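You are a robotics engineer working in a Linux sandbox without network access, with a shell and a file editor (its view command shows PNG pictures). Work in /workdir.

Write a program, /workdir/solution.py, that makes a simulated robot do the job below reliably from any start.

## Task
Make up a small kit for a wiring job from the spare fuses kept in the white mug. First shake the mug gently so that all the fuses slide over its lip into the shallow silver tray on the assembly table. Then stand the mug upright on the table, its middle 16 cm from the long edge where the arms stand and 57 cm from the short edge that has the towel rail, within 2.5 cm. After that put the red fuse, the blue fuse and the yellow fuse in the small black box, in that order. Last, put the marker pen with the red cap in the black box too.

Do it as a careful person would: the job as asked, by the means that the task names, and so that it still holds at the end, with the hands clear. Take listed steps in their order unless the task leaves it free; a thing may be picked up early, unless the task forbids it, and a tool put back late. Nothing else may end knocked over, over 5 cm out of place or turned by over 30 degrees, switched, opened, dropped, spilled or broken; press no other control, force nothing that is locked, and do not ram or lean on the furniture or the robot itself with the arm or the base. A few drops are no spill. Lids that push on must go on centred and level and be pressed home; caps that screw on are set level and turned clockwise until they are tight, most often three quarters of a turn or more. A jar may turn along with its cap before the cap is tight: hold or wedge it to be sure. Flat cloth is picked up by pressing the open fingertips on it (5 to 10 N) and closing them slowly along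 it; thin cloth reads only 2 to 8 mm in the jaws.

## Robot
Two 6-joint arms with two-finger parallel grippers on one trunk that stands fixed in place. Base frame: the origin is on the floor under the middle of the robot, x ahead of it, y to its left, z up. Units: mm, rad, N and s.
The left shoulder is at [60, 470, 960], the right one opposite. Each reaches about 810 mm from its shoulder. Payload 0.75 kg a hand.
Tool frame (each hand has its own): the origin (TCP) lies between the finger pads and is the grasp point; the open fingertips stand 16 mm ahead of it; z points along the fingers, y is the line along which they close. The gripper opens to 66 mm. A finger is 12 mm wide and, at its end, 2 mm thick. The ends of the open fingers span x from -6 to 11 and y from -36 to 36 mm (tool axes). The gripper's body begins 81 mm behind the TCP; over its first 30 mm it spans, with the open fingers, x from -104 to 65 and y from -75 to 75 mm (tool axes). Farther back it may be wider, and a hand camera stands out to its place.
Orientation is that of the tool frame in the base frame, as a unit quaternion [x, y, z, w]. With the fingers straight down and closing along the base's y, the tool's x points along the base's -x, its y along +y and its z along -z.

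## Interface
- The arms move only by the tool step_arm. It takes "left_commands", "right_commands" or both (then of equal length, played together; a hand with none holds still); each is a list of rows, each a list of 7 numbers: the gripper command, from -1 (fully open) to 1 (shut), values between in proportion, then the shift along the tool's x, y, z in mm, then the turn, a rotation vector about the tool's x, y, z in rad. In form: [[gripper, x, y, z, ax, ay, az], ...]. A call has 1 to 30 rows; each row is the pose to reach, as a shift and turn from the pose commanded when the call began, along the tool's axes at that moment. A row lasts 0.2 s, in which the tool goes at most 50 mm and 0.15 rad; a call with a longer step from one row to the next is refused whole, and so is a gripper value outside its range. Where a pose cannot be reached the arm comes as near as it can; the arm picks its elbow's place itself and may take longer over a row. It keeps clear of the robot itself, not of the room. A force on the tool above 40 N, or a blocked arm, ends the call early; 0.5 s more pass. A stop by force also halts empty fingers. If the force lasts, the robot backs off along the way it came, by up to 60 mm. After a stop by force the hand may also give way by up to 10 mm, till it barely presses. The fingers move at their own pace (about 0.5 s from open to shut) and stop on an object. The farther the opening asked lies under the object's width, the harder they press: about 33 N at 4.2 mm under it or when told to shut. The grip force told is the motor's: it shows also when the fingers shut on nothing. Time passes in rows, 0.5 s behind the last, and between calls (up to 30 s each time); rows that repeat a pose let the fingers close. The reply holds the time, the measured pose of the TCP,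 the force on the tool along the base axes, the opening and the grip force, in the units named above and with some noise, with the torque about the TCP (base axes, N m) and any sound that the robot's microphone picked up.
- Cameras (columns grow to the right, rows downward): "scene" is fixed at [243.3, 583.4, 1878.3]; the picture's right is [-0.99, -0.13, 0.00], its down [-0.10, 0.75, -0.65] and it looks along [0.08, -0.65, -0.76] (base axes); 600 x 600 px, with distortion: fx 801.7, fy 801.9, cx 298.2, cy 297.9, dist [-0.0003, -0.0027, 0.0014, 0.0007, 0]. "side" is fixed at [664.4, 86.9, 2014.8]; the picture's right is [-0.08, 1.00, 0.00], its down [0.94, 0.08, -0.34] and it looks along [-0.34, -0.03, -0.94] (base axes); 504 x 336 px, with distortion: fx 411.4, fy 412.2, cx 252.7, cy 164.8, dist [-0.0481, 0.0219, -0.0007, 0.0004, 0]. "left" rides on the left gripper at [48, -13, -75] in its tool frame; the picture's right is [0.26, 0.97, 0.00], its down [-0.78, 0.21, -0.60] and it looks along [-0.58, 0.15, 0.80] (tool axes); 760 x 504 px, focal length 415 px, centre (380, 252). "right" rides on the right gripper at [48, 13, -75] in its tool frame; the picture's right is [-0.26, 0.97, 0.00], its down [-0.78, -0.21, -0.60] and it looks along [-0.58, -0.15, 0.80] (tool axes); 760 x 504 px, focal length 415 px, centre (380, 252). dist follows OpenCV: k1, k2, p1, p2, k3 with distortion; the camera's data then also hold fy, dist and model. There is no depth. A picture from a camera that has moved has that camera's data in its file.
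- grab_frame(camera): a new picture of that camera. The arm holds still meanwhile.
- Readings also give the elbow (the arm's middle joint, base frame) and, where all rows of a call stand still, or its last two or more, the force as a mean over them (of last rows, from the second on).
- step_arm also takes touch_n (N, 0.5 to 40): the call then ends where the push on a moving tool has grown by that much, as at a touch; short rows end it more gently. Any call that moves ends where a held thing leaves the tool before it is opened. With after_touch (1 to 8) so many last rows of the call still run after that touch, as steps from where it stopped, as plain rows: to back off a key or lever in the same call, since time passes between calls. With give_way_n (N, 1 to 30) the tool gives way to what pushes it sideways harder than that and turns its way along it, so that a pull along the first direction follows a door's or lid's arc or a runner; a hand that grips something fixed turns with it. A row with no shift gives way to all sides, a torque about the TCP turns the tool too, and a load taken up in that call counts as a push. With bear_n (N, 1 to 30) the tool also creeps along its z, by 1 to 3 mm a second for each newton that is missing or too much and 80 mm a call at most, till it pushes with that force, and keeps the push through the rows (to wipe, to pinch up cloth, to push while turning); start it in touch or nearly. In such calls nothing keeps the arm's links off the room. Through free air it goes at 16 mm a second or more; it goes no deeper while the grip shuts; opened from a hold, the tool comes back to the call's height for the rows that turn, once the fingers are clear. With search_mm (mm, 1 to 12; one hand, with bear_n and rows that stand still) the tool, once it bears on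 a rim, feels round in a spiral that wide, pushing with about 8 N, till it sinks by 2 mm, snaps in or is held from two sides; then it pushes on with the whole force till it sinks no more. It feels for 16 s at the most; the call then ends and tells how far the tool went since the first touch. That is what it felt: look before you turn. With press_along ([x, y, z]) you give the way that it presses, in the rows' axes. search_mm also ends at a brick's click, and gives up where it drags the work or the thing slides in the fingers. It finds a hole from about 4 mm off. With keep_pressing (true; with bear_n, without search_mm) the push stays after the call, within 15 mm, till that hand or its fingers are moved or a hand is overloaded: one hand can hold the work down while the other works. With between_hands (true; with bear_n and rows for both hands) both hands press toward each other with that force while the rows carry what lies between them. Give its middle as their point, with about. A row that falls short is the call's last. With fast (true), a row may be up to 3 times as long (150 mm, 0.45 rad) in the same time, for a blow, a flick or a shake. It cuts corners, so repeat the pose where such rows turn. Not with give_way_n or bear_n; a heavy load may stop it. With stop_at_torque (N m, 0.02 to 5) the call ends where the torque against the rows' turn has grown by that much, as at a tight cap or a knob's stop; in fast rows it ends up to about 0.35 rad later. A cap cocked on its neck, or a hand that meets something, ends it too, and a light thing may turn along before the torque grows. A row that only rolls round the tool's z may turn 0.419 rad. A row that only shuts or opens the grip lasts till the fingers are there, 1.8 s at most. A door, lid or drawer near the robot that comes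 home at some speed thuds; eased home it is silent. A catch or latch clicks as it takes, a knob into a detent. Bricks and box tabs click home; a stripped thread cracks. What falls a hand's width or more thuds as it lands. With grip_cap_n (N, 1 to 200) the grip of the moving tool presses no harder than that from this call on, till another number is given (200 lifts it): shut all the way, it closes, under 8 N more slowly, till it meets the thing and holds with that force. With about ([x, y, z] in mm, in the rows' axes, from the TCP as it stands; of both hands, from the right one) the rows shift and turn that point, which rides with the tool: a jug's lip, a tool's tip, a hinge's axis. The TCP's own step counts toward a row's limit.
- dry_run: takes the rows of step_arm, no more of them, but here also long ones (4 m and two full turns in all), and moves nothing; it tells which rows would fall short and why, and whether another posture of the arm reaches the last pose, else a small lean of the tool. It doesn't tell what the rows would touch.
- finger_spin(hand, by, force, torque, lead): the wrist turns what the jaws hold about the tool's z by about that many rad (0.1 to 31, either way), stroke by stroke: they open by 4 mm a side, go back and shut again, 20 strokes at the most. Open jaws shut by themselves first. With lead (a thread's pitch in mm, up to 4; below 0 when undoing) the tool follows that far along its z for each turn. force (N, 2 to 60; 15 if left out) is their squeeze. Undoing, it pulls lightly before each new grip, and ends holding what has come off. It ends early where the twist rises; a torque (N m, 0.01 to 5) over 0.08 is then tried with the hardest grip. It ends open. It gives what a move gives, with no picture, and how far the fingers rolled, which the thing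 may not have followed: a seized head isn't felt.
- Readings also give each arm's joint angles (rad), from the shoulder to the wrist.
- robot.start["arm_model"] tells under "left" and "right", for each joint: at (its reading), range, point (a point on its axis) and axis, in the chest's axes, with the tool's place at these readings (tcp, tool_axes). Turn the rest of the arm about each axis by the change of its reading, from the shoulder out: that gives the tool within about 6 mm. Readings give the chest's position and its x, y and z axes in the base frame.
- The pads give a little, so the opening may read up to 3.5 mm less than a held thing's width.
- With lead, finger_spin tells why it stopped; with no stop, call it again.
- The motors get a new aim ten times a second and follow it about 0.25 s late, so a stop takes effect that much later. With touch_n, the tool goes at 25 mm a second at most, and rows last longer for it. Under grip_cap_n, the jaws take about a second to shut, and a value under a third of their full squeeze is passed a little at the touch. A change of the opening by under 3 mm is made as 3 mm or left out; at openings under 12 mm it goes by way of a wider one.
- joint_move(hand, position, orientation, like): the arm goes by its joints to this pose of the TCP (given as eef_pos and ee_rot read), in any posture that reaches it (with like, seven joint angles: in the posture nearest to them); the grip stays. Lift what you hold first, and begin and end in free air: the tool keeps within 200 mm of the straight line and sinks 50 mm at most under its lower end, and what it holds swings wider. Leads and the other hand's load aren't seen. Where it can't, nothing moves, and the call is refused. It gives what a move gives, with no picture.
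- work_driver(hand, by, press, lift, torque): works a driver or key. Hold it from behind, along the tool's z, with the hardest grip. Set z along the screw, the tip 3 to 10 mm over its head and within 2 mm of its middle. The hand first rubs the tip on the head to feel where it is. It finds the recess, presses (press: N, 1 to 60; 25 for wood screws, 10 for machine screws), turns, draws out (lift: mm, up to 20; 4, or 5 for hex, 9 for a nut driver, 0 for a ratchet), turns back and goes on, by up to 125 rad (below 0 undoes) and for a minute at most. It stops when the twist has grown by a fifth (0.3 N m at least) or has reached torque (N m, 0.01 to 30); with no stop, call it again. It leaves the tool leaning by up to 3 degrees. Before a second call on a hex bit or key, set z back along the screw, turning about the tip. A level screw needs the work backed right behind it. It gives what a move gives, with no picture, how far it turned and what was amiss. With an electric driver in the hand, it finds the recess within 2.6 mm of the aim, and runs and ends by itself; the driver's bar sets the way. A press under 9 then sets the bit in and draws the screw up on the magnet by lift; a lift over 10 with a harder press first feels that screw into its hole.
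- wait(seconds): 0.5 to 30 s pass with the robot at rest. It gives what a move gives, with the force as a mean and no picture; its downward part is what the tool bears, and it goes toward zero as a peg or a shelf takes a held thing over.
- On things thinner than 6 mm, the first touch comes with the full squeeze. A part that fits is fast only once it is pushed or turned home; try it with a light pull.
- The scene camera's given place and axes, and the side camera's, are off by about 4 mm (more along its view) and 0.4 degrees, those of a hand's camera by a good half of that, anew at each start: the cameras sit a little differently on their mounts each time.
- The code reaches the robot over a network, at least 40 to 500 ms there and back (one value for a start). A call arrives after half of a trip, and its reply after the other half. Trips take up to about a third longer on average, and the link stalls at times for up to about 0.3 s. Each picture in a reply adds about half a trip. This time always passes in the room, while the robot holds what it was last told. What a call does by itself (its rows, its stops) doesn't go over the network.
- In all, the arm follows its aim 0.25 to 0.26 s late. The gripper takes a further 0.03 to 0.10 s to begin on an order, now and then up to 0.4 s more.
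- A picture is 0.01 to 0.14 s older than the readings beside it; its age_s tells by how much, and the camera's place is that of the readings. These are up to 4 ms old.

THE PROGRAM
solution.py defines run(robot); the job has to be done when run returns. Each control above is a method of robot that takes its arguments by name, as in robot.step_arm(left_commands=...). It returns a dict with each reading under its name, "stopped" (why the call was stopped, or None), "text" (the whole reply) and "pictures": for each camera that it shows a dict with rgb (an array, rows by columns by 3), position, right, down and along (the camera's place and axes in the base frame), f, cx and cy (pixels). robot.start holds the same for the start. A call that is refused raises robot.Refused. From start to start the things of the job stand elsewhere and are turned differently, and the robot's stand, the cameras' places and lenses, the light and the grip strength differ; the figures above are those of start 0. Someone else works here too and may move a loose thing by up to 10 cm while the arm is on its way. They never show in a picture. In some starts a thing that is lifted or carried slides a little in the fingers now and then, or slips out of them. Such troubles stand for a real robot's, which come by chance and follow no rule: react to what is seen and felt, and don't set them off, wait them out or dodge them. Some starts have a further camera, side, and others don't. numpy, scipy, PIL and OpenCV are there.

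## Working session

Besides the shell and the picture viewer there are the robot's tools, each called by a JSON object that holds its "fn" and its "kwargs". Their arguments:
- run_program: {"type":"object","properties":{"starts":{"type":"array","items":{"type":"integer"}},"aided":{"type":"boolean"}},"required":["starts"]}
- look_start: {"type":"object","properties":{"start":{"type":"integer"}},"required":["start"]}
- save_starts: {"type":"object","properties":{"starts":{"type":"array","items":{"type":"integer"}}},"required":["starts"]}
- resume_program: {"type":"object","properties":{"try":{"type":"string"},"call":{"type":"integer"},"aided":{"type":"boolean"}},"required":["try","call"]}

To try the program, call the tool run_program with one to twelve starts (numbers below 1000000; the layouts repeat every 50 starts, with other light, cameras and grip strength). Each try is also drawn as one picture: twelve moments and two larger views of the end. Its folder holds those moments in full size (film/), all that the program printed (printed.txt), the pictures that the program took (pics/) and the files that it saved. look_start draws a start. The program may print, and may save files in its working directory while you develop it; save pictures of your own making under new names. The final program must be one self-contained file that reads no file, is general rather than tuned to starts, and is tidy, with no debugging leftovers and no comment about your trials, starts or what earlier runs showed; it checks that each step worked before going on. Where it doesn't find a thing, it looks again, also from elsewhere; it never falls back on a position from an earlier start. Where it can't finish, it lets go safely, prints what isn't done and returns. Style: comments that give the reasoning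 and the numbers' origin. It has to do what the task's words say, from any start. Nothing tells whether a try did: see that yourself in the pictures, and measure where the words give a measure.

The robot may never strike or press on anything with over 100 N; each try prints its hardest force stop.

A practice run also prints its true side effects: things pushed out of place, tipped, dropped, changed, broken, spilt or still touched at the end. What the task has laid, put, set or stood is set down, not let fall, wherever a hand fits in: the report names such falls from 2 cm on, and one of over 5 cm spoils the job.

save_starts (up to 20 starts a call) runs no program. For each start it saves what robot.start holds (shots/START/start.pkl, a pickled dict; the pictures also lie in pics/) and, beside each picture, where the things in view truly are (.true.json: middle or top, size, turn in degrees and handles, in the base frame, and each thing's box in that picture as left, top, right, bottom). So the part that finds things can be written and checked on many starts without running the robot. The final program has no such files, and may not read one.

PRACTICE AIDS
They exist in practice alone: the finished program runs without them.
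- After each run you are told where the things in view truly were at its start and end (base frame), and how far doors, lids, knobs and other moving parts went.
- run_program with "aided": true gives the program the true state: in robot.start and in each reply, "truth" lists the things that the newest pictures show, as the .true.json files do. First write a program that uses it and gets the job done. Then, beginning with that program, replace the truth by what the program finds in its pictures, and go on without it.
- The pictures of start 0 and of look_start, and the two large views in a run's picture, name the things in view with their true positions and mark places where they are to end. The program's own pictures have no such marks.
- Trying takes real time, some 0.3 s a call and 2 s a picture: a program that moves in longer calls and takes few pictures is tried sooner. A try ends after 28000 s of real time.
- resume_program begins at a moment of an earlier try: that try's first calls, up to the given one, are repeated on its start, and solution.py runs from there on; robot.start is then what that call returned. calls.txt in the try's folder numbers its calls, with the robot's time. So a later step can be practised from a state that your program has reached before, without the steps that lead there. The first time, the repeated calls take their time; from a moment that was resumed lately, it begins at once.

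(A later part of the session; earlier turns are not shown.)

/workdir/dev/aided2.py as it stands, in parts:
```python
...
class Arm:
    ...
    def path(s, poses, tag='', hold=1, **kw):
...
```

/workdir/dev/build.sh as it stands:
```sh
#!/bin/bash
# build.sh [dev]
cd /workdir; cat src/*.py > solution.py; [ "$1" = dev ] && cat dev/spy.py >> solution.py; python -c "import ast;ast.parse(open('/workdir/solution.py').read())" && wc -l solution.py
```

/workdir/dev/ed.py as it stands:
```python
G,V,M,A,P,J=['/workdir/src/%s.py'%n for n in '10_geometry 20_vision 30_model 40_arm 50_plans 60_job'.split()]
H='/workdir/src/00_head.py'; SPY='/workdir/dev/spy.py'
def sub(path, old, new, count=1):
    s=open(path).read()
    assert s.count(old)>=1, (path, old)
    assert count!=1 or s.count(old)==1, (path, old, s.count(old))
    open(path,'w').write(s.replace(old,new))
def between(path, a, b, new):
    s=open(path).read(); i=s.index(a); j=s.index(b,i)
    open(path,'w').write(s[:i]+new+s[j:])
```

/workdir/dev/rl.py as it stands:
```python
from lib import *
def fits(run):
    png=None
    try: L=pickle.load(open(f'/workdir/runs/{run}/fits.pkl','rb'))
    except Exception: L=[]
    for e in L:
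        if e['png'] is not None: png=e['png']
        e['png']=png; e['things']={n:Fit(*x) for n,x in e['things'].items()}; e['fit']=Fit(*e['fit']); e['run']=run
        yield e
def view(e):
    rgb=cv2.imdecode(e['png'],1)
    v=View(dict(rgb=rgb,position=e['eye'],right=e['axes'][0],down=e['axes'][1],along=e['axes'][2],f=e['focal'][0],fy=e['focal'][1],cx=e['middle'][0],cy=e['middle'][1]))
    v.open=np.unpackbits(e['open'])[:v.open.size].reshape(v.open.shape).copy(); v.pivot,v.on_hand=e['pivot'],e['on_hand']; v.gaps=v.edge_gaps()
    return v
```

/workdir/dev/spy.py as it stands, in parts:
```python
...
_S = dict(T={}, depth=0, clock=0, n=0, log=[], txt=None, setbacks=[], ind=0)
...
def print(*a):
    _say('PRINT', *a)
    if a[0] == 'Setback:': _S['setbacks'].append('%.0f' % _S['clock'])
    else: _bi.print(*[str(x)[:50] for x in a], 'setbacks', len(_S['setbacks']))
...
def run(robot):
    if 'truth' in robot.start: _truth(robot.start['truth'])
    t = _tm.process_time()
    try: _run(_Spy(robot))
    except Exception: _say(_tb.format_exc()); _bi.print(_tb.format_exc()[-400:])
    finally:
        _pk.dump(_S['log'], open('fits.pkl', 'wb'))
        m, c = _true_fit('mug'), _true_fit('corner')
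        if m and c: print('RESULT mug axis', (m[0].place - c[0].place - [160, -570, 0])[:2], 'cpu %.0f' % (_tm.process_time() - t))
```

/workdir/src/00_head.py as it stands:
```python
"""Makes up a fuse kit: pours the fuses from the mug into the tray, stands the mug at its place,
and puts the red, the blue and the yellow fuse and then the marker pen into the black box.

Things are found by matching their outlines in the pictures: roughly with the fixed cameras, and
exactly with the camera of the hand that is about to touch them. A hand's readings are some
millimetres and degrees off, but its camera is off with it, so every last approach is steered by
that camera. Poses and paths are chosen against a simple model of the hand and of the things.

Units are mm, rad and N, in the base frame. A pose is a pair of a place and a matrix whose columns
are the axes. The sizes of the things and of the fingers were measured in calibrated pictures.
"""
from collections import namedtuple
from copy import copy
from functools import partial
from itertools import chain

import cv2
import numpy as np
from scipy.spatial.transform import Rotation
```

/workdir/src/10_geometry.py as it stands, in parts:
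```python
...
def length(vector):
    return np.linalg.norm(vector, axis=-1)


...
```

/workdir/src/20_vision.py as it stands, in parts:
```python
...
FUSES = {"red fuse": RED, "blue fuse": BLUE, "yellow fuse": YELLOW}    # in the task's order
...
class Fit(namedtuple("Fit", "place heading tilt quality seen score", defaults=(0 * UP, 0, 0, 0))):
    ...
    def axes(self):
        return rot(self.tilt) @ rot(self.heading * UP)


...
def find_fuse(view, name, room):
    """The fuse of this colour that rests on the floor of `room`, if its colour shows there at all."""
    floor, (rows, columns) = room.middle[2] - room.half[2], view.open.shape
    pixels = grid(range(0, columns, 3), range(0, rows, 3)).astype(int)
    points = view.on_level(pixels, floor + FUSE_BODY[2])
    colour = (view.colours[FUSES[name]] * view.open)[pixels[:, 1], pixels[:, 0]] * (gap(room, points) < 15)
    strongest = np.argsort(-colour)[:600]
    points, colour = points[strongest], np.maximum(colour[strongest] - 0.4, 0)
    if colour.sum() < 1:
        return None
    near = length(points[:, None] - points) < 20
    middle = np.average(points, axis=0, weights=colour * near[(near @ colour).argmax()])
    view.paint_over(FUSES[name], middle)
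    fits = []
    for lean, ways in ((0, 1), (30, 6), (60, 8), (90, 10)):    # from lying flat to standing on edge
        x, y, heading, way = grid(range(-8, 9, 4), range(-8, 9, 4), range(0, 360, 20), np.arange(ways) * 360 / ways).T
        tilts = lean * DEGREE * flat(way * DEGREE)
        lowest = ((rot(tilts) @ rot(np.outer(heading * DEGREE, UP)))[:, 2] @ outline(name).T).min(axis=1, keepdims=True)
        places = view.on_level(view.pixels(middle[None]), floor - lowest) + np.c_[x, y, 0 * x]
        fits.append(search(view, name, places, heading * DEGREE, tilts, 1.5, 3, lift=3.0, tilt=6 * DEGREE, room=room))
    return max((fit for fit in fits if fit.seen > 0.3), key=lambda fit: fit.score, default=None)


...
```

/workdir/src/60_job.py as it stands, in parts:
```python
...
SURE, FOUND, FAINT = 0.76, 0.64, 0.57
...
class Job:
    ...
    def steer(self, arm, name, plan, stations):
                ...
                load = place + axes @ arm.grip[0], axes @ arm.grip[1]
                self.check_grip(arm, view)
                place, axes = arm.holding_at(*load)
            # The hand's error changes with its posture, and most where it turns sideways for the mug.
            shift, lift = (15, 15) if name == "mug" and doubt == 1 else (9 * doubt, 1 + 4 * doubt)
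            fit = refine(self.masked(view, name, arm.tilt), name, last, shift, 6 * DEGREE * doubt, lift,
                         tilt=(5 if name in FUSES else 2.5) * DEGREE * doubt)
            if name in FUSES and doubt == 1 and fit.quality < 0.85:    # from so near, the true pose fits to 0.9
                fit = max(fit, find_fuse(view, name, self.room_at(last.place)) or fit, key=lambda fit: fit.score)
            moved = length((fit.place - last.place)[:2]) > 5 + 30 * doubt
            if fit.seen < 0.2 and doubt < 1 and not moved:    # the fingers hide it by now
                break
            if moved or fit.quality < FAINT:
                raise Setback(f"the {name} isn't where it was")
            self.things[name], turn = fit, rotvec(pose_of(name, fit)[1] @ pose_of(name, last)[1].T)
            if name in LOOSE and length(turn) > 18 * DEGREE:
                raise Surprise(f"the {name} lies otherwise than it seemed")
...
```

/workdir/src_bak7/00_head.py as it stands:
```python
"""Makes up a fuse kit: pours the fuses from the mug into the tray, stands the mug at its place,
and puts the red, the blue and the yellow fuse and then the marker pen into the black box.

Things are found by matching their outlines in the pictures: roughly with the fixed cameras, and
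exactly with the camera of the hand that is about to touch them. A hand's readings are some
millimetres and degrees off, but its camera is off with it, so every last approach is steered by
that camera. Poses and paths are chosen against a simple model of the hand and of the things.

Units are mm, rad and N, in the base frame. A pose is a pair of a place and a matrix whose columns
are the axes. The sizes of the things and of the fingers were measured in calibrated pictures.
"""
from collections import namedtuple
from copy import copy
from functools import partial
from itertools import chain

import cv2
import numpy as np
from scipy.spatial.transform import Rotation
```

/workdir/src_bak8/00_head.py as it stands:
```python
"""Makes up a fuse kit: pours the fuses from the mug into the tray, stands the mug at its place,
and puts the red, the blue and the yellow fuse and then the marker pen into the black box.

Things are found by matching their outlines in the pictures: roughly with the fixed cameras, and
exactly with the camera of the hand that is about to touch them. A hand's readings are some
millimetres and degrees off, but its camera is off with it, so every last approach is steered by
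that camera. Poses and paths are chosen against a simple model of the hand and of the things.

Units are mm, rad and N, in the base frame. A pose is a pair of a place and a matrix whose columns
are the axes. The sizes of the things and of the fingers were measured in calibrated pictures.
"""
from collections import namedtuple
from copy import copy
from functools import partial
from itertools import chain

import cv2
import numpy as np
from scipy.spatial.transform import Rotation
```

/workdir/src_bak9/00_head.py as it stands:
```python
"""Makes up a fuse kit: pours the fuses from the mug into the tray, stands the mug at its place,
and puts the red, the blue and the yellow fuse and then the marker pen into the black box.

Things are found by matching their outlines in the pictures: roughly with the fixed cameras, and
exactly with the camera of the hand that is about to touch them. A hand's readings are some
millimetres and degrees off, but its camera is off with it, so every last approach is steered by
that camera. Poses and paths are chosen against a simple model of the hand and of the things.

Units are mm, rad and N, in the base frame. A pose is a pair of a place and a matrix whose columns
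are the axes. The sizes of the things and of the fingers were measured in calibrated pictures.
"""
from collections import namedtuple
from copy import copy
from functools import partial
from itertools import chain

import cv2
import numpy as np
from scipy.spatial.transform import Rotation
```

```bash
cd /workdir/dev && export OMP_NUM_THREADS=1 OPENBLAS_NUM_THREADS=1; cat > t_fp2.py <<'E'
from rl import *
import os
rows=[]
for d in sorted(glob.glob('/workdir/runs/03[0-7]_start*')):
    run=os.path.basename(d)
    for e in fits(run):
        if e['f']!='find_fuse' or not e['T'].get('fuses'): continue
        f=e['fit']; room=e['args'][0]; half=room[1][0]
        where='box' if abs(half-61.5)<1 else 'tray' if abs(half-76.5)<1 else 'table'
        F=e['T']['fuses']; c=f.place+6*f.axes[:,1]
        if len(F)==3: dist=length((np.array(F[list(FUSES).index(e['name'])]['centre'])-c)[:2])
        else: dist=min(length((np.array(o['centre'])-c)[:2]) for o in F)
        rows.append((run,e['n'],e['name'],where,dist,f.quality,f.score,f.seen))
pickle.dump(rows,open('/tmp/fp_rows.pkl','wb'))
for where in ('box','tray','table'):
    t=[r for r in rows if r[3]==where and r[4]<25]; fa=[r for r in rows if r[3]==where and r[4]>=25]
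    print(where,'true',len(t),'false',len(fa))
    if t:
        print('  true q pct',np.percentile([r[5] for r in t],[0,1,2,5,10,50]).round(2).tolist(),'score pct',np.percentile([r[6] for r in t if r[5]>FOUND] or [0],[0,1,2,5,10,50]).round(3).tolist())
        print('  lowest true scores',[(r[0],r[1],r[2][0],round(float(r[5]),2),round(float(r[6]),2)) for r in sorted((r for r in t if r[5]>FOUND),key=lambda r:r[6])[:8]])
    print('  false with q>0.55',[(r[0],r[1],r[2][0],round(r[4]),round(float(r[5]),2),round(float(r[6]),2)) for r in fa if r[5]>0.55])
E
python t_fp2.py
```

```text
box true 1286 false 85
  true q pct [0.4, 0.74, 0.76, 0.82, 0.87, 0.93] score pct [0.581, 0.638, 0.677, 0.714, 0.761, 0.845]
  lowest true scores [('032_start161', 82, 'b', 0.72, 0.58), ('035_start229', 82, 'y', 0.72, 0.59), ('035_start230', 82, 'b', 0.77, 0.6), ('035_start229', 65, 'r', 0.66, 0.62), ('035_start231', 112, 'b', 0.79, 0.62), ('037_start237', 145, 'b', 0.79, 0.62), ('033_start138', 72, 'b', 0.69, 0.62), ('032_start128', 74, 'r', 0.72, 0.62)]
  false with q>0.55 [('030_start36', 116, 'r', 40, 0.82, 0.66), ('030_start42', 81, 'r', 55, 0.88, 0.71), ('030_start44', 104, 'r', 76, 0.76, 0.67), ('030_start49', 81, 'r', 36, 0.83, 0.65), ('030_start53', 91, 'r', 52, 0.76, 0.65), ('030_start54', 74, 'r', 53, 0.87, 0.67), ('030_start55', 83, 'r', 40, 0.84, 0.65), ('030_start57', 81, 'r', 56, 0.82, 0.65), ('030_start58', 81, 'r', 53, 0.73, 0.65), ('030_start60', 105, 'r', 30, 0.84, 0.65), ('030_start61', 83, 'r', 63, 0.85, 0.66), ('030_start70', 75, 'r', 43, 0.79, 0.65), ('031_start111', 84, 'r', 62, 0.77, 0.67), ('031_start117', 98, 'r', 49, 0.78, 0.67), ('031_start127', 93, 'r', 40, 0.83, 0.65), ('031_start128', 74, 'r', 67, 0.86, 0.67), ('031_start134', 147, 'r', 58, 0.73, 0.63), ('031_start138',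 101, 'r', 57, 0.84, 0.66), ('031_start139', 74, 'r', 31, 0.71, 0.65), ('031_start140', 94, 'r', 49, 0.79, 0.68), ('031_start142', 74, 'r', 63, 0.88, 0.71), ('031_start36', 81, 'r', 53, 0.83, 0.65), ('031_start49', 74, 'r', 50, 0.84, 0.68), ('031_start60', 81, 'r', 42, 0.85, 0.67), ('032_start117', 84, 'r', 66, 0.77, 0.67), ('032_start138', 107, 'r', 31, 0.8, 0.66), ('032_start141', 109, 'r', 51, 0.84, 0.67), ('032_start143', 108, 'r', 50, 0.82, 0.67), ('032_start144', 74, 'r', 60, 0.76, 0.7), ('032_start152', 74, 'r', 40, 0.78, 0.67), ('032_start153', 74, 'r', 53, 0.85, 0.66), ('032_start158', 74, 'r', 48, 0.85, 0.66), ('032_start161', 81, 'r', 92, 0.85, 0.66), ('032_start167', 91, 'r', 75, 0.82, 0.64), ('032_start184', 127, 'b', 26, 0.88, 0.74), ('032_start184', 174, 'r', 49, 0.81, 0.63), ('033_start102', 73, 'r', 32, 0.85, 0.66), ('033_start103', 73, 'r', 45, 0.85, 0.69), ('033_start106', 73, 'r', 38, 0.83, 0.68), ('033_start107', 80, 'r', 34, 0.83, 0.64), ('033_start138', 82, 'r', 48, 0.81, 0.63), ('033_start177', 81, 'r', 32, 0.73, 0.68), ('033_start184', 46, 'r', 27, 0.84, 0.73), ('033_start184', 129, 'r', 61, 0.69, 0.61), ('033_start184', 130, 'b', 32, 0.74, 0.65), ('033_start188', 96, 'r', 28, 0.86, 0.7), ('033_start190', 109, 'r', 77, 0.82, 0.71), ('033_start234', 121, 'r', 51, 0.72, 0.62), ('033_start234', 122, 'b', 26, 0.8, 0.63), ('034_start143', 88, 'r', 45, 0.84, 0.65), ('034_start205', 104, 'r', 47, 0.85, 0.67), ('034_start208', 91, 'r', 50, 0.89, 0.71), ('034_start209', 81, 'r', 49, 0.85, 0.67), ('034_start210', 73, 'r', 41, 0.78, 0.67), ('034_start212', 87, 'r', 51, 0.77, 0.66), ('034_start213', 73, 'r', 31, 0.85, 0.66), ('034_start214', 73, 'r', 48, 0.81, 0.66), ('034_start215', 90, 'r', 46, 0.91, 0.72), ('034_start216', 101, 'r', 72, 0.66, 0.62), ('034_start218',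 73, 'r', 45, 0.8, 0.65), ('034_start240', 91, 'r', 47, 0.73, 0.64), ('035_start219', 73, 'r', 51, 0.78, 0.66), ('035_start220', 87, 'r', 27, 0.86, 0.67), ('035_start221', 73, 'r', 57, 0.76, 0.69), ('035_start222', 80, 'r', 30, 0.84, 0.65), ('035_start223', 80, 'r', 40, 0.86, 0.68), ('035_start224', 73, 'r', 64, 0.73, 0.63), ('035_start225', 73, 'r', 31, 0.84, 0.65), ('035_start226', 73, 'r', 66, 0.88, 0.69), ('035_start229', 80, 'r', 38, 0.83, 0.65), ('035_start230', 81, 'r', 33, 0.86, 0.67), ('035_start231', 111, 'r', 54, 0.82, 0.66), ('035_start266', 89, 'r', 42, 0.85, 0.69), ('037_start232', 111, 'r', 39, 0.81, 0.65), ('037_start233', 73, 'r', 31, 0.86, 0.67), ('037_start235', 83, 'r', 51, 0.86, 0.67), ('037_start236', 89, 'r', 32, 0.78, 0.71), ('037_start237', 170, 'r', 55, 0.68, 0.6), ('037_start239', 73, 'r', 43, 0.84, 0.67), ('037_start241', 103, 'r', 71, 0.83, 0.65), ('037_start261', 99, 'r', 44, 0.85, 0.66), ('037_start267', 84, 'r', 45, 0.72, 0.64), ('037_start277', 95, 'r', 67, 0.81, 0.64), ('037_start284', 197, 'r', 60, 0.73, 0.63), ('037_start290', 81, 'r', 61, 0.85, 0.67)]
tray true 1058 false 39
  true q pct [0.44, 0.7, 0.72, 0.78, 0.83, 0.91] score pct [0.567, 0.633, 0.656, 0.684, 0.731, 0.818]
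  lowest true scores [('033_start107', 22, 'y', 0.72, 0.57), ('033_start107', 29, 'y', 0.71, 0.58), ('033_start107', 40, 'y', 0.66, 0.58), ('030_start61', 21, 'b', 0.74, 0.58), ('034_start205', 45, 'y', 0.77, 0.61), ('034_start205', 53, 'y', 0.78, 0.61), ('032_start184', 123, 'y', 0.73, 0.62), ('032_start143', 44, 'b', 0.76, 0.62)]
  false with q>0.55 [('030_start61', 28, 'b', 25, 0.59, 0.63), ('031_start134', 36, 'b', 36, 0.86, 0.74), ('031_start134', 37, 'y', 36, 0.83, 0.71), ('031_start134', 51, 'b', 34, 0.83, 0.72), ('031_start134', 52, 'y', 39, 0.79, 0.62), ('032_start184', 36, 'b', 26, 0.88, 0.78), ('032_start184', 37, 'y', 26, 0.94, 0.72), ('032_start184', 52, 'b', 30, 0.89, 0.8), ('032_start184', 53, 'y', 26, 0.9, 0.7), ('032_start184', 81, 'b', 25, 0.89, 0.79), ('032_start184', 106, 'y', 37, 0.94, 0.73), ('032_start184', 137, 'y', 26, 0.85, 0.73), ('033_start184', 35, 'r', 31, 0.88, 0.78), ('033_start184', 36, 'b', 39, 0.78, 0.65), ('033_start184', 37, 'y', 38, 0.74, 0.67), ('033_start184', 52, 'b', 27, 0.78, 0.65), ('033_start184', 63, 'b', 32, 0.9, 0.79), ('033_start184', 64, 'y', 35, 0.88, 0.79), ('033_start184', 74, 'r', 257, 0.82, 0.28), ('033_start184', 83, 'r', 253, 0.82, 0.28), ('033_start184', 85, 'y', 32, 0.87, 0.76), ('033_start184', 98, 'r', 268, 0.84, 0.32), ('033_start184', 107, 'y', 31, 0.93, 0.82), ('033_start234', 48, 'r', 251, 0.82, 0.33), ('033_start234', 81, 'r', 255, 0.79, 0.3), ('035_start229', 27, 'r', 25, 0.9, 0.77), ('037_start235', 27, 'r', 31, 0.94, 0.79), ('037_start284', 54, 'r', 28, 0.91, 0.77), ('037_start284', 55, 'b', 39, 0.77, 0.67), ('037_start284', 56, 'y', 31, 0.88, 0.75), ('037_start284', 70, 'r', 25, 0.93, 0.82), ('037_start284', 71, 'b', 31, 0.9, 0.78), ('037_start284', 72, 'y', 30, 0.84, 0.75), ('037_start284', 111, 'b',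 26, 0.88, 0.69), ('037_start284', 112, 'y', 28, 0.89, 0.77), ('037_start284', 175, 'y', 31, 0.87, 0.74)]
table true 3 false 5
  true q pct [0.81, 0.81, 0.82, 0.82, 0.83, 0.88] score pct [0.701, 0.702, 0.703, 0.707, 0.712, 0.754]
  lowest true scores [('030_start60', 69, 'b', 0.81, 0.7), ('036_start60', 11, 'b', 0.94, 0.75), ('030_start60', 71, 'b', 0.88, 0.78)]
  false with q>0.55 [('037_start237', 132, 'b', 310, 0.94, 0.75), ('037_start237', 134, 'b', 383, 0.77, 0.63), ('037_start237', 140, 'b', 172, 0.68, 0.62), ('037_start237', 141, 'b', 150, 0.66, 0.57), ('037_start237', 142, 'b', 431, 0.67, 0.35)]
```

```bash
cd /workdir && python - <<'E'
import sys; sys.path.insert(0,'/workdir/dev')
from ed import *
sub(V,'''    return max((fit for fit in fits if fit.seen > 0.3), key=lambda fit: fit.score, default=None)
''','''    # A glint along a rim scores up to 0.55, and what lies outside the room still less.
    return max((fit for fit in fits if fit.seen > 0.3 and fit.score > 0.56), key=lambda fit: fit.score, default=None)
''')
sub(SPY,'''        if m and c: print('RESULT mug axis', (m[0].place - c[0].place - [160, -570, 0])[:2], 'cpu %.0f' % (_tm.process_time() - t))''',
'''        out = [o['centre'] for o in _S['T'].get('fuses', []) if 'box' in _S['T'] and length(np.subtract(o['centre'], _S['T']['box']['centre'])[:2]) > 80]
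        if m and c: print('RESULT mug axis', (m[0].place - c[0].place - [160, -570, 0])[:2], 'cpu %.0f' % (_tm.process_time() - t), 'FUSES OUTSIDE' if out else '', out or '')''')
E
awk 'length>120' src/*.py; dev/build.sh dev
```

```text
1684 solution.py
```

{"fn": "run_program", "kwargs": {"starts": [1009,1050,1012,1013,1014,1015,1016,1017,1018,1019,1020,1021], "aided": true}}

```text
start 1009: the program ran to its end; ended at 1014 s after 469 calls; force stops 0; side effects: mug tipped; mug was let fall 4 cm into its place; picture: runs/044_start1009/film.png
truly, at the start (base frame, mm): mug middle [362.0, 180.0, 967.0], turned -180.0 degrees; parts tray middle [404.0, -40.0, 935.0], turned -80.0 degrees; assembly table top [632.0, -173.0, 920.0], turned -90.0 degrees; fuse middle [382.0, 168.0, 931.0], turned -90.0 degrees; parts tray middle [280.0, -279.0, 947.0], turned -160.0 degrees; fuse middle [382.0, 193.0, 936.0], turned -90.0 degrees; fuse middle [382.0, 195.0, 943.0], turned -98.0 degrees; marker pen middle [271.0, -44.0, 929.0], turned -87.0 degrees; sponge middle [535.0, -350.0, 936.0]; spanner middle [525.0, 70.0, 923.0], turned -86.0 degrees; fitted oil filter middle [650.0, 40.0, 1028.0], turned -90.0 degrees; test port plug middle [650.0, 125.0, 973.0], turned -90.0 degrees; piston middle [620.0, -230.0, 972.0], turned -70.0 degrees; radiator cap middle [520.0, 485.0, 935.0], turned -10.0 degrees
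truly, at the end (base frame, mm): mug middle [323.0, 70.0, 959.0], turned -174.0 degrees; parts tray middle [406.0, -44.0, 935.0], turned -79.0 degrees; assembly table top [632.0, -173.0, 920.0], turned -90.0 degrees; fuse middle [407.0, -52.0, 938.0], turned 157.0 degrees; parts tray middle [280.0, -279.0, 947.0], turned -160.0 degrees; fuse middle [438.0, -74.0, 928.0], turned -103.0 degrees; fuse middle [411.0, -101.0, 928.0], turned -92.0 degrees; marker pen middle [271.0, -44.0, 929.0], turned -87.0 degrees; radiator cap middle [520.0, 485.0, 935.0], turned -10.0 degrees; cap tester pump handle middle [606.0, 570.0, 1063.0], turned to -0.0 degrees (shut 0.0, open 35.0); sponge middle [535.0, -350.0, 936.0]; cap tester bleed button middle [584.0, 614.0, 941.0], slid to -0.0 (shut 0.0, open 6.0); radiator cap middle [670.0, 485.0, 935.0], turned 10.0 degrees; piston middle [620.0, -230.0, 972.0], turned -70.0 degrees
truly, parts that move: cap tester pump handle turns from 0 (shut) to 35 (open) degrees: -0 at the start, -0 to -0 on the way, -0 at the end; cap tester bleed button slides from 0 (shut) to 6 (open) mm: -0 at the start, -0 to -0 on the way, -0 at the end; ring filer crank turns from 0 (shut) to 360 (open) degrees: 0 at the start, 0 to 0 on the way, 0 at the end
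Not done: stand the mug at its place; put the red  setbacks 31
RESULT mug axis [ -38.1 -108. ] cpu 378 FUSES OUTSIDE [[407.0, -52.0, 938.0], [438.0, -74.0, 928.0], [41 setbacks 31

start 1050: the program ran to its end; ended at 588 s after 249 calls; force stops 0; side effects: none; picture: runs/044_start1050/film.png
truly, at the start (base frame, mm): mug middle [462.0, 80.0, 967.0], turned -180.0 degrees; parts tray middle [520.0, -98.0, 935.0], turned -94.0 degrees; assembly table top [732.0, -272.0, 920.0], turned -90.0 degrees; fuse middle [482.0, 68.0, 931.0], turned -90.0 degrees; parts tray middle [389.0, -360.0, 947.0], turned -6.0 degrees; fuse middle [482.0, 93.0, 936.0], turned -90.0 degrees; fuse middle [482.0, 95.0, 943.0], turned -98.0 degrees; marker pen middle [365.0, -116.0, 929.0], turned 88.0 degrees; radiator cap middle [620.0, 385.0, 935.0], turned -10.0 degrees; sponge middle [635.0, -450.0, 936.0]; cap tester pump handle middle [706.0, 470.0, 1063.0], turned to -0.0 degrees (shut 0.0, open 35.0); cap tester bleed button middle [684.0, 514.0, 941.0], slid to -0.0 (shut 0.0, open 6.0); fuel injector middle [625.0, -220.0, 995.0], turned -90.0 degrees
truly, at the end (base frame, mm): mug middle [469.0, 82.0, 967.0], turned 166.0 degrees; parts tray middle [526.0, -97.0, 935.0], turned -93.0 degrees; assembly table top [732.0, -272.0, 920.0], turned -90.0 degrees; fuse middle [373.0, -340.0, 928.0], turned -77.0 degrees; parts tray middle [391.0, -363.0, 947.0], turned -6.0 degrees; fuse middle [400.0, -388.0, 936.0], turned 123.0 degrees; fuse middle [416.0, -397.0, 928.0], turned 122.0 degrees; marker pen middle [395.0, -362.0, 934.0], turned 35.0 degrees; sponge middle [635.0, -450.0, 936.0]; radiator cap middle [620.0, 385.0, 935.0], turned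 -10.0 degrees; cap tester pump handle middle [706.0, 470.0, 1063.0], turned to -0.0 degrees (shut 0.0, open 35.0); fuel injector middle [625.0, -220.0, 995.0], turned -90.0 degrees; cap tester bleed button middle [684.0, 514.0, 941.0], slid to -0.0 (shut 0.0, open 6.0)
truly, parts that move: cap tester pump handle turns from 0 (shut) to 35 (open) degrees: -0 at the start, -0 to -0 on the way, -0 at the end; cap tester bleed button slides from 0 (shut) to 6 (open) mm: -0 at the start, -0 to -0 on the way, -0 at the end; ring filer crank turns from 0 (shut) to 360 (open) degrees: 0 at the start, 0 to 0 on the way, 0 at the end
All done. setbacks 0
RESULT mug axis [ 7.4 -3.6] cpu 125   setbacks 0

start 1012: the program ran to its end; ended at 573 s after 257 calls; force stops 0; side effects: none; picture: runs/044_start1012/film.png
truly, at the start (base frame, mm): mug middle [362.0, 180.0, 967.0], turned -180.0 degrees; parts tray middle [351.0, 25.0, 935.0], turned 93.0 degrees; assembly table top [632.0, -173.0, 920.0], turned -90.0 degrees; fuse middle [382.0, 168.0, 931.0], turned -90.0 degrees; parts tray middle [405.0, -203.0, 947.0], turned 21.0 degrees; fuse middle [382.0, 193.0, 936.0], turned -90.0 degrees; fuse middle [382.0, 195.0, 943.0], turned -98.0 degrees; marker pen middle [255.0, -60.0, 929.0], turned -86.0 degrees; sponge middle [535.0, -350.0, 936.0]; spanner middle [525.0, 70.0, 923.0], turned -86.0 degrees; test port plug middle [650.0, 125.0, 973.0], turned -90.0 degrees; fitted oil filter middle [650.0, 40.0, 1028.0], turned -90.0 degrees; radiator cap middle [520.0, 485.0, 935.0], turned -10.0 degrees; piston middle [620.0, -230.0, 972.0], turned -70.0 degrees
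truly, at the end (base frame, mm): mug middle [370.0, 169.0, 967.0], turned -170.0 degrees; parts tray middle [352.0, 27.0, 935.0], turned 93.0 degrees; assembly table top [632.0, -173.0, 920.0], turned -90.0 degrees; fuse middle [413.0, -207.0, 928.0], turned -133.0 degrees; parts tray middle [406.0, -202.0, 947.0], turned 21.0 degrees; fuse middle [387.0, -185.0, 928.0], turned -43.0 degrees; fuse middle [436.0, -180.0, 928.0], turned 33.0 degrees; marker pen middle [400.0, -198.0, 941.0], turned -20.0 degrees; radiator cap middle [520.0, 485.0, 935.0], turned -10.0 degrees; cap tester pump handle middle [606.0, 570.0, 1063.0], turned to -0.0 degrees (shut 0.0, open 35.0); sponge middle [535.0, -350.0, 936.0]; cap tester bleed button middle [584.0, 614.0, 941.0], slid to -0.0 (shut 0.0, open 6.0); radiator cap middle [670.0, 485.0, 935.0], turned 10.0 degrees; piston middle [620.0, -230.0, 972.0], turned -70.0 degrees
truly, parts that move: cap tester pump handle turns from 0 (shut) to 35 (open) degrees: -0 at the start, -0 to -0 on the way, -0 at the end; cap tester bleed button slides from 0 (shut) to 6 (open) mm: -0 at the start, -0 to -0 on the way, -0 at the end; ring filer crank turns from 0 (shut) to 360 (open) degrees: 0 at the start, 0 to 0 on the way, 0 at the end
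All done. setbacks 1
RESULT mug axis [ 8.7 -7.7] cpu 116   setbacks 1

start 1013: the program ran to its end; ended at 490 s after 231 calls; force stops 0; side effects: none; picture: runs/044_start1013/film.png
truly, at the start (base frame, mm): mug middle [412.0, 180.0, 967.0], turned -180.0 degrees; parts tray middle [438.0, -34.0, 935.0], turned 95.0 degrees; assembly table top [682.0, -173.0, 920.0], turned -90.0 degrees; fuse middle [432.0, 168.0, 931.0], turned -90.0 degrees; parts tray middle [377.0, -256.0, 947.0], turned -70.0 degrees; fuse middle [432.0, 195.0, 943.0], turned -98.0 degrees; marker pen middle [307.0, -9.0, 929.0], turned 129.0 degrees; sponge middle [585.0, -350.0, 936.0]; spanner middle [575.0, 70.0, 923.0], turned -86.0 degrees
truly, at the end (base frame, mm): mug middle [415.0, 176.0, 967.0], turned -172.0 degrees; parts tray middle [438.0, -34.0, 935.0], turned 95.0 degrees; assembly table top [682.0, -173.0, 920.0], turned -90.0 degrees; fuse middle [388.0, -256.0, 928.0], turned -72.0 degrees; parts tray middle [383.0, -261.0, 947.0], turned -71.0 degrees; fuse middle [355.0, -259.0, 928.0], turned -162.0 degrees; fuse middle [404.0, -295.0, 928.0], turned 44.0 degrees; marker pen middle [381.0, -257.0, 941.0], turned -112.0 degrees; radiator cap middle [570.0, 485.0, 935.0], turned -10.0 degrees; sponge middle [585.0, -350.0, 936.0]
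truly, parts that move: cap tester pump handle turns from 0 (shut) to 35 (open) degrees: -0 at the start, -0 to -0 on the way, -0 at the end; cap tester bleed button slides from 0 (shut) to 6 (open) mm: -0 at the start, -0 to -0 on the way, -0 at the end; ring filer crank turns from 0 (shut) to 360 (open) degrees: 0 at the start, 0 to 0 on the way, 0 at the end
All done. setbacks 0
RESULT mug axis [ 3.8 -1.4] cpu 116   setbacks 0

start 1014: the program ran to its end; ended at 524 s after 234 calls; force stops 0; side effects: none; picture: runs/044_start1014/film.png
truly, at the start (base frame, mm): mug middle [362.0, 180.0, 967.0], turned -180.0 degrees; parts tray middle [417.0, 34.0, 935.0], turned 108.0 degrees; assembly table top [632.0, -173.0, 920.0], turned -90.0 degrees; fuse middle [382.0, 168.0, 931.0], turned -90.0 degrees; parts tray middle [371.0, -259.0, 947.0], turned 149.0 degrees; fuse middle [382.0, 193.0, 936.0], turned -90.0 degrees; fuse middle [382.0, 195.0, 943.0], turned -98.0 degrees; marker pen middle [265.0, -57.0, 929.0], turned 69.0 degrees; sponge middle [535.0, -350.0, 936.0]; spanner middle [525.0, 70.0, 923.0], turned -86.0 degrees; fitted oil filter middle [650.0, 40.0, 1028.0], turned -90.0 degrees; test port plug middle [650.0, 125.0, 973.0], turned -90.0 degrees; piston middle [620.0, -230.0, 972.0], turned -70.0 degrees; radiator cap middle [520.0, 485.0, 935.0], turned -10.0 degrees
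truly, at the end (base frame, mm): mug middle [371.0, 173.0, 967.0], turned -173.0 degrees; parts tray middle [416.0, 33.0, 935.0], turned 107.0 degrees; assembly table top [632.0, -173.0, 920.0], turned -90.0 degrees; fuse middle [379.0, -252.0, 928.0], turned -40.0 degrees; parts tray middle [372.0, -258.0, 947.0], turned 149.0 degrees; fuse middle [340.0, -232.0, 928.0], turned 139.0 degrees; fuse middle [357.0, -284.0, 928.0], turned -23.0 degrees; marker pen middle [375.0, -264.0, 940.0], turned 10.0 degrees; radiator cap middle [520.0, 485.0, 935.0], turned -10.0 degrees; cap tester pump handle middle [606.0, 570.0, 1063.0], turned to -0.0 degrees (shut 0.0, open 35.0); sponge middle [535.0, -350.0, 936.0]; cap tester bleed button middle [584.0, 614.0, 941.0], slid to -0.0 (shut 0.0, open 6.0); radiator cap middle [670.0, 485.0, 935.0], turned 10.0 degrees; piston middle [620.0, -230.0, 972.0], turned -70.0 degrees; fuel injector middle [525.0, -120.0, 995.0], turned -90.0 degrees
truly, parts that move: cap tester pump handle turns from 0 (shut) to 35 (open) degrees: -0 at the start, -0 to -0 on the way, -0 at the end; cap tester bleed button slides from 0 (shut) to 6 (open) mm: -0 at the start, -0 to -0 on the way, -0 at the end; ring filer crank turns from 0 (shut) to 360 (open) degrees: 0 at the start, 0 to 0 on the way, 0 at the end
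All done. setbacks 0
RESULT mug axis [ 9.9 -4.7] cpu 108   setbacks 0

start 1015: the program ran to its end; ended at 560 s after 265 calls; force stops 0; side effects: none; picture: runs/044_start1015/film.png
truly, at the start (base frame, mm): mug middle [412.0, 130.0, 967.0], turned -180.0 degrees; parts tray middle [444.0, 4.0, 935.0], turned -3.0 degrees; assembly table top [682.0, -223.0, 920.0], turned -90.0 degrees; fuse middle [432.0, 118.0, 931.0], turned -90.0 degrees; parts tray middle [336.0, -317.0, 947.0], turned -8.0 degrees; fuse middle [432.0, 143.0, 936.0], turned -90.0 degrees; fuse middle [432.0, 145.0, 943.0], turned -98.0 degrees; marker pen middle [307.0, -151.0, 929.0], turned -86.0 degrees; radiator cap middle [570.0, 435.0, 935.0], turned -10.0 degrees; sponge middle [585.0, -400.0, 936.0]; cap tester pump handle middle [656.0, 520.0, 1063.0], turned to -0.0 degrees (shut 0.0, open 35.0); cap tester bleed button middle [634.0, 564.0, 941.0], slid to -0.0 (shut 0.0, open 6.0); fuel injector middle [575.0, -170.0, 995.0], turned -90.0 degrees
truly, at the end (base frame, mm): mug middle [416.0, 120.0, 967.0], turned -173.0 degrees; parts tray middle [443.0, 7.0, 935.0], turned -3.0 degrees; assembly table top [682.0, -223.0, 920.0], turned -90.0 degrees; fuse middle [338.0, -306.0, 928.0], turned -70.0 degrees; parts tray middle [340.0, -306.0, 947.0], turned -7.0 degrees; fuse middle [381.0, -297.0, 928.0], turned -75.0 degrees; fuse middle [312.0, -278.0, 928.0], turned 44.0 degrees; marker pen middle [336.0, -305.0, 941.0], turned -145.0 degrees; radiator cap middle [570.0, 435.0, 935.0], turned -10.0 degrees; sponge middle [585.0, -400.0, 936.0]; cap tester pump handle middle [656.0, 520.0, 1063.0], turned to -0.0 degrees (shut 0.0,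 open 35.0); cap tester bleed button middle [634.0, 564.0, 941.0], slid to -0.0 (shut 0.0, open 6.0); fuel injector middle [575.0, -170.0, 995.0], turned -90.0 degrees
truly, parts that move: cap tester pump handle turns from 0 (shut) to 35 (open) degrees: -0 at the start, -0 to -0 on the way, -0 at the end; cap tester bleed button slides from 0 (shut) to 6 (open) mm: -0 at the start, -0 to -0 on the way, -0 at the end; ring filer crank turns from 0 (shut) to 360 (open) degrees: 0 at the start, 0 to 0 on the way, 0 at the end
All done. setbacks 0
RESULT mug axis [ 4.9 -7.7] cpu 131   setbacks 0

start 1016: the program ran to its end; ended at 449 s after 238 calls; force stops 0; side effects: none; picture: runs/044_start1016/film.png
truly, at the start (base frame, mm): mug middle [362.0, 180.0, 967.0], turned -180.0 degrees; parts tray middle [380.0, 10.0, 935.0], turned -90.0 degrees; assembly table top [632.0, -173.0, 920.0], turned -90.0 degrees; fuse middle [382.0, 168.0, 931.0], turned -90.0 degrees; parts tray middle [316.0, -262.0, 947.0], turned 69.0 degrees; fuse middle [382.0, 193.0, 936.0], turned -90.0 degrees; fuse middle [382.0, 195.0, 943.0], turned -98.0 degrees; marker pen middle [283.0, 14.0, 929.0], turned 104.0 degrees; sponge middle [535.0, -350.0, 936.0]; spanner middle [525.0, 70.0, 923.0], turned -86.0 degrees; fitted oil filter middle [650.0, 40.0, 1028.0], turned -90.0 degrees; test port plug middle [650.0, 125.0, 973.0], turned -90.0 degrees; piston middle [620.0, -230.0, 972.0], turned -70.0 degrees; radiator cap middle [520.0, 485.0, 935.0], turned -10.0 degrees
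truly, at the end (base frame, mm): mug middle [365.0, 170.0, 967.0], turned -172.0 degrees; parts tray middle [380.0, 10.0, 935.0], turned -90.0 degrees; assembly table top [632.0, -173.0, 920.0], turned -90.0 degrees; fuse middle [324.0, -259.0, 928.0], turned 160.0 degrees; parts tray middle [314.0, -263.0, 947.0], turned 69.0 degrees; fuse middle [304.0, -297.0, 928.0], turned 160.0 degrees; fuse middle [297.0, -232.0, 928.0], turned -47.0 degrees; marker pen middle [309.0, -261.0, 941.0], turned 28.0 degrees; radiator cap middle [520.0, 485.0, 935.0], turned -10.0 degrees; cap tester pump handle middle [606.0, 570.0, 1063.0], turned to -0.0 degrees (shut 0.0, open 35.0); sponge middle [535.0, -350.0, 936.0]; cap tester bleed button middle [584.0, 614.0, 941.0], slid to -0.0 (shut 0.0, open 6.0); radiator cap middle [670.0, 485.0, 935.0], turned 10.0 degrees; piston middle [620.0, -230.0, 972.0], turned -70.0 degrees
truly, parts that move: cap tester pump handle turns from 0 (shut) to 35 (open) degrees: -0 at the start, -0 to -0 on the way, -0 at the end; cap tester bleed button slides from 0 (shut) to 6 (open) mm: -0 at the start, -0 to -0 on the way, -0 at the end; ring filer crank turns from 0 (shut) to 360 (open) degrees: 0 at the start, 0 to 0 on the way, 0 at the end
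All done. setbacks 0
RESULT mug axis [ 3.8 -7.4] cpu 105   setbacks 0

start 1017: the program ran to its end; ended at 782 s after 368 calls; force stops 0; side effects: none; picture: runs/044_start1017/film.png
truly, at the start (base frame, mm): mug middle [512.0, 130.0, 967.0], turned -180.0 degrees; parts tray middle [558.0, -14.0, 935.0], turned 175.0 degrees; assembly table top [783.0, -223.0, 920.0], turned -90.0 degrees; fuse middle [532.0, 118.0, 931.0], turned -90.0 degrees; parts tray middle [451.0, -207.0, 947.0], turned -31.0 degrees; fuse middle [532.0, 143.0, 936.0], turned -90.0 degrees; fuse middle [532.0, 145.0, 943.0], turned -98.0 degrees; marker pen middle [410.0, -23.0, 929.0], turned -71.0 degrees; sponge middle [685.0, -400.0, 936.0]
truly, at the end (base frame, mm): mug middle [516.0, 125.0, 967.0], turned -172.0 degrees; parts tray middle [548.0, -38.0, 935.0], turned 175.0 degrees; assembly table top [783.0, -223.0, 920.0], turned -90.0 degrees; fuse middle [446.0, -206.0, 928.0], turned -128.0 degrees; parts tray middle [447.0, -210.0, 947.0], turned -31.0 degrees; fuse middle [482.0, -223.0, 928.0], turned -114.0 degrees; fuse middle [405.0, -197.0, 940.0], turned -46.0 degrees; marker pen middle [448.0, -208.0, 941.0], turned -76.0 degrees; radiator cap middle [670.0, 435.0, 935.0], turned -10.0 degrees; sponge middle [685.0, -400.0, 936.0]
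truly, parts that move: cap tester pump handle turns from 0 (shut) to 35 (open) degrees: -0 at the start, -0 to -0 on the way, -0 at the end; cap tester bleed button slides from 0 (shut) to 6 (open) mm: -0 at the start, -0 to -0 on the way, -0 at the end; ring filer crank turns from 0 (shut) to 360 (open) degrees: 0 at the start, 0 to 0 on the way, 0 at the end
All done. setbacks 1
RESULT mug axis [ 3.8 -2.4] cpu 208   setbacks 1

start 1018: the program ran to its end; ended at 561 s after 276 calls; force stops 0; side effects: none; picture: runs/044_start1018/film.png
truly, at the start (base frame, mm): mug middle [462.0, 80.0, 967.0], turned -180.0 degrees; parts tray middle [489.0, -84.0, 935.0], turned 104.0 degrees; assembly table top [732.0, -272.0, 920.0], turned -90.0 degrees; fuse middle [482.0, 68.0, 931.0], turned -90.0 degrees; parts tray middle [452.0, -406.0, 947.0], turned 51.0 degrees; fuse middle [482.0, 93.0, 936.0], turned -90.0 degrees; fuse middle [482.0, 95.0, 943.0], turned -98.0 degrees; marker pen middle [365.0, -55.0, 929.0], turned -76.0 degrees; radiator cap middle [620.0, 385.0, 935.0], turned -10.0 degrees; sponge middle [635.0, -450.0, 936.0]; cap tester pump handle middle [706.0, 470.0, 1063.0], turned to -0.0 degrees (shut 0.0, open 35.0); cap tester bleed button middle [684.0, 514.0, 941.0], slid to -0.0 (shut 0.0, open 6.0); fuel injector middle [625.0, -220.0, 995.0], turned -90.0 degrees
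truly, at the end (base frame, mm): mug middle [465.0, 84.0, 967.0], turned 177.0 degrees; parts tray middle [491.0, -81.0, 935.0], turned 104.0 degrees; assembly table top [732.0, -272.0, 920.0], turned -90.0 degrees; fuse middle [451.0, -407.0, 928.0], turned -128.0 degrees; parts tray middle [454.0, -410.0, 947.0], turned 52.0 degrees; fuse middle [483.0, -429.0, 928.0], turned 49.0 degrees; fuse middle [432.0, -439.0, 928.0], turned -38.0 degrees; marker pen middle [455.0, -408.0, 940.0], turned -85.0 degrees; radiator cap middle [620.0, 385.0, 935.0], turned -10.0 degrees; sponge middle [635.0, -450.0, 936.0]; cap tester pump handle middle [706.0, 470.0, 1063.0], turned to -0.0 degrees (shut 0.0, open 35.0); cap tester bleed button middle [684.0, 514.0, 941.0], slid to -0.0 (shut 0.0, open 6.0); fuel injector middle [625.0, -220.0, 995.0], turned -90.0 degrees
truly, parts that move: cap tester pump handle turns from 0 (shut) to 35 (open) degrees: -0 at the start, -0 to -0 on the way, -0 at the end; cap tester bleed button slides from 0 (shut) to 6 (open) mm: -0 at the start, -0 to -0 on the way, -0 at the end; ring filer crank turns from 0 (shut) to 360 (open) degrees: 0 at the start, 0 to 0 on the way, 0 at the end
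All done. setbacks 0
RESULT mug axis [4. 2.] cpu 152   setbacks 0

start 1019: the program ran to its end; ended at 581 s after 244 calls; force stops 0; side effects: none; picture: runs/044_start1019/film.png
truly, at the start (base frame, mm): mug middle [462.0, 80.0, 967.0], turned -180.0 degrees; parts tray middle [479.0, -67.0, 935.0], turned 80.0 degrees; assembly table top [732.0, -272.0, 920.0], turned -90.0 degrees; fuse middle [482.0, 68.0, 931.0], turned -90.0 degrees; parts tray middle [483.0, -317.0, 947.0], turned -81.0 degrees; fuse middle [482.0, 93.0, 936.0], turned -90.0 degrees; fuse middle [482.0, 95.0, 943.0], turned -98.0 degrees; marker pen middle [342.0, -201.0, 929.0], turned -87.0 degrees; radiator cap middle [620.0, 385.0, 935.0], turned -10.0 degrees; cap tester pump handle middle [706.0, 470.0, 1063.0], turned to -0.0 degrees (shut 0.0, open 35.0); fuel injector middle [625.0, -220.0, 995.0], turned -90.0 degrees
truly, at the end (base frame, mm): mug middle [467.0, 70.0, 967.0], turned -165.0 degrees; parts tray middle [476.0, -59.0, 935.0], turned 82.0 degrees; assembly table top [732.0, -272.0, 920.0], turned -90.0 degrees; fuse middle [498.0, -328.0, 928.0], turned -89.0 degrees; parts tray middle [484.0, -324.0, 947.0], turned -81.0 degrees; fuse middle [481.0, -291.0, 928.0], turned 2.0 degrees; fuse middle [461.0, -341.0, 928.0], turned 1.0 degrees; marker pen middle [487.0, -322.0, 941.0], turned -123.0 degrees; sponge middle [635.0, -450.0, 936.0]; radiator cap middle [620.0, 385.0, 935.0], turned -10.0 degrees; cap tester pump handle middle [706.0, 470.0, 1063.0], turned to -0.0 degrees (shut 0.0, open 35.0); fuel injector middle [625.0, -220.0, 995.0], turned -90.0 degrees
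truly, parts that move: cap tester pump handle turns from 0 (shut) to 35 (open) degrees: -0 at the start, -0 to -0 on the way, -0 at the end; cap tester bleed button slides from 0 (shut) to 6 (open) mm: -0 at the start, -0 to -0 on the way, -0 at the end; ring filer crank turns from 0 (shut) to 360 (open) degrees: 0 at the start, 0 to 0 on the way, 0 at the end
All done. setbacks 0
RESULT mug axis [ 5.4 -6.1] cpu 108   setbacks 0

start 1020: the program ran to its end; ended at 556 s after 262 calls; force stops 0; side effects: none; picture: runs/044_start1020/film.png
truly, at the start (base frame, mm): mug middle [362.0, 130.0, 967.0], turned -180.0 degrees; parts tray middle [430.0, -10.0, 935.0], turned -86.0 degrees; assembly table top [632.0, -223.0, 920.0], turned -90.0 degrees; fuse middle [382.0, 118.0, 931.0], turned -90.0 degrees; parts tray middle [361.0, -321.0, 947.0], turned 5.0 degrees; fuse middle [382.0, 145.0, 943.0], turned -98.0 degrees; marker pen middle [263.0, 22.0, 929.0], turned 100.0 degrees; sponge middle [535.0, -400.0, 936.0]; spanner middle [525.0, 20.0, 923.0], turned -86.0 degrees; fuel injector middle [525.0, -170.0, 995.0], turned -90.0 degrees; piston middle [620.0, -280.0, 972.0], turned -70.0 degrees; radiator cap middle [520.0, 435.0, 935.0], turned -10.0 degrees; test port plug middle [650.0, 75.0, 973.0], turned -90.0 degrees
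truly, at the end (base frame, mm): mug middle [369.0, 121.0, 967.0], turned -162.0 degrees; parts tray middle [430.0, -10.0, 935.0], turned -86.0 degrees; assembly table top [632.0, -223.0, 920.0], turned -90.0 degrees; fuse middle [369.0, -316.0, 928.0], turned -90.0 degrees; parts tray middle [363.0, -319.0, 947.0], turned 5.0 degrees; fuse middle [403.0, -317.0, 928.0], turned -6.0 degrees; fuse middle [334.0, -323.0, 928.0], turned 102.0 degrees; marker pen middle [368.0, -322.0, 940.0], turned 49.0 degrees; radiator cap middle [520.0, 435.0, 935.0], turned -10.0 degrees; cap tester pump handle middle [606.0, 520.0, 1063.0], turned to -0.0 degrees (shut 0.0, open 35.0); sponge middle [535.0, -400.0, 936.0]; cap tester bleed button middle [584.0, 564.0, 941.0], slid to -0.0 (shut 0.0, open 6.0); fuel injector middle [525.0, -170.0, 995.0], turned -90.0 degrees; piston middle [620.0, -280.0, 972.0], turned -70.0 degrees; radiator cap middle [670.0, 435.0, 935.0], turned 10.0 degrees
truly, parts that move: cap tester pump handle turns from 0 (shut) to 35 (open) degrees: -0 at the start, -0 to -0 on the way, -0 at the end; cap tester bleed button slides from 0 (shut) to 6 (open) mm: -0 at the start, -0 to -0 on the way, -0 at the end; ring filer crank turns from 0 (shut) to 360 (open) degrees: 0 at the start, 0 to 0 on the way, 0 at the end
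All done. setbacks 0
RESULT mug axis [ 7.1 -3.1] cpu 126   setbacks 0

start 1021: the program ran to its end; ended at 480 s after 242 calls; force stops 0; side effects: none; picture: runs/044_start1021/film.png
truly, at the start (base frame, mm): mug middle [412.0, 130.0, 967.0], turned -180.0 degrees; parts tray middle [439.0, -65.0, 935.0], turned -88.0 degrees; assembly table top [682.0, -223.0, 920.0], turned -90.0 degrees; fuse middle [432.0, 118.0, 931.0], turned -90.0 degrees; parts tray middle [421.0, -260.0, 947.0], turned -4.0 degrees; fuse middle [432.0, 143.0, 936.0], turned -90.0 degrees; fuse middle [432.0, 145.0, 943.0], turned -98.0 degrees; marker pen middle [317.0, -14.0, 929.0], turned -99.0 degrees; sponge middle [585.0, -400.0, 936.0]; spanner middle [575.0, 20.0, 923.0], turned -86.0 degrees; fuel injector middle [575.0, -170.0, 995.0], turned -90.0 degrees
truly, at the end (base frame, mm): mug middle [417.0, 123.0, 967.0], turned -177.0 degrees; parts tray middle [439.0, -65.0, 935.0], turned -88.0 degrees; assembly table top [682.0, -223.0, 920.0], turned -90.0 degrees; fuse middle [423.0, -259.0, 928.0], turned -136.0 degrees; parts tray middle [419.0, -255.0, 947.0], turned -3.0 degrees; fuse middle [450.0, -228.0, 928.0], turned -58.0 degrees; fuse middle [390.0, -230.0, 928.0], turned 47.0 degrees; marker pen middle [414.0, -251.0, 941.0], turned -139.0 degrees; radiator cap middle [570.0, 435.0, 935.0], turned -10.0 degrees; sponge middle [585.0, -400.0, 936.0]; cap tester pump handle middle [656.0, 520.0, 1063.0], turned to -0.0 degrees (shut 0.0, open 35.0); cap tester bleed button middle [634.0, 564.0, 941.0], slid to -0.0 (shut 0.0, open 6.0); fuel injector middle [575.0, -170.0, 995.0], turned -90.0 degrees
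truly, parts that move: cap tester pump handle turns from 0 (shut) to 35 (open) degrees: -0 at the start, -0 to -0 on the way, -0 at the end; cap tester bleed button slides from 0 (shut) to 6 (open) mm: -0 at the start, -0 to -0 on the way, -0 at the end; ring filer crank turns from 0 (shut) to 360 (open) degrees: 0 at the start, 0 to 0 on the way, 0 at the end
All done. setbacks 0
RESULT mug axis [ 6. -6.] cpu 101   setbacks 0
```

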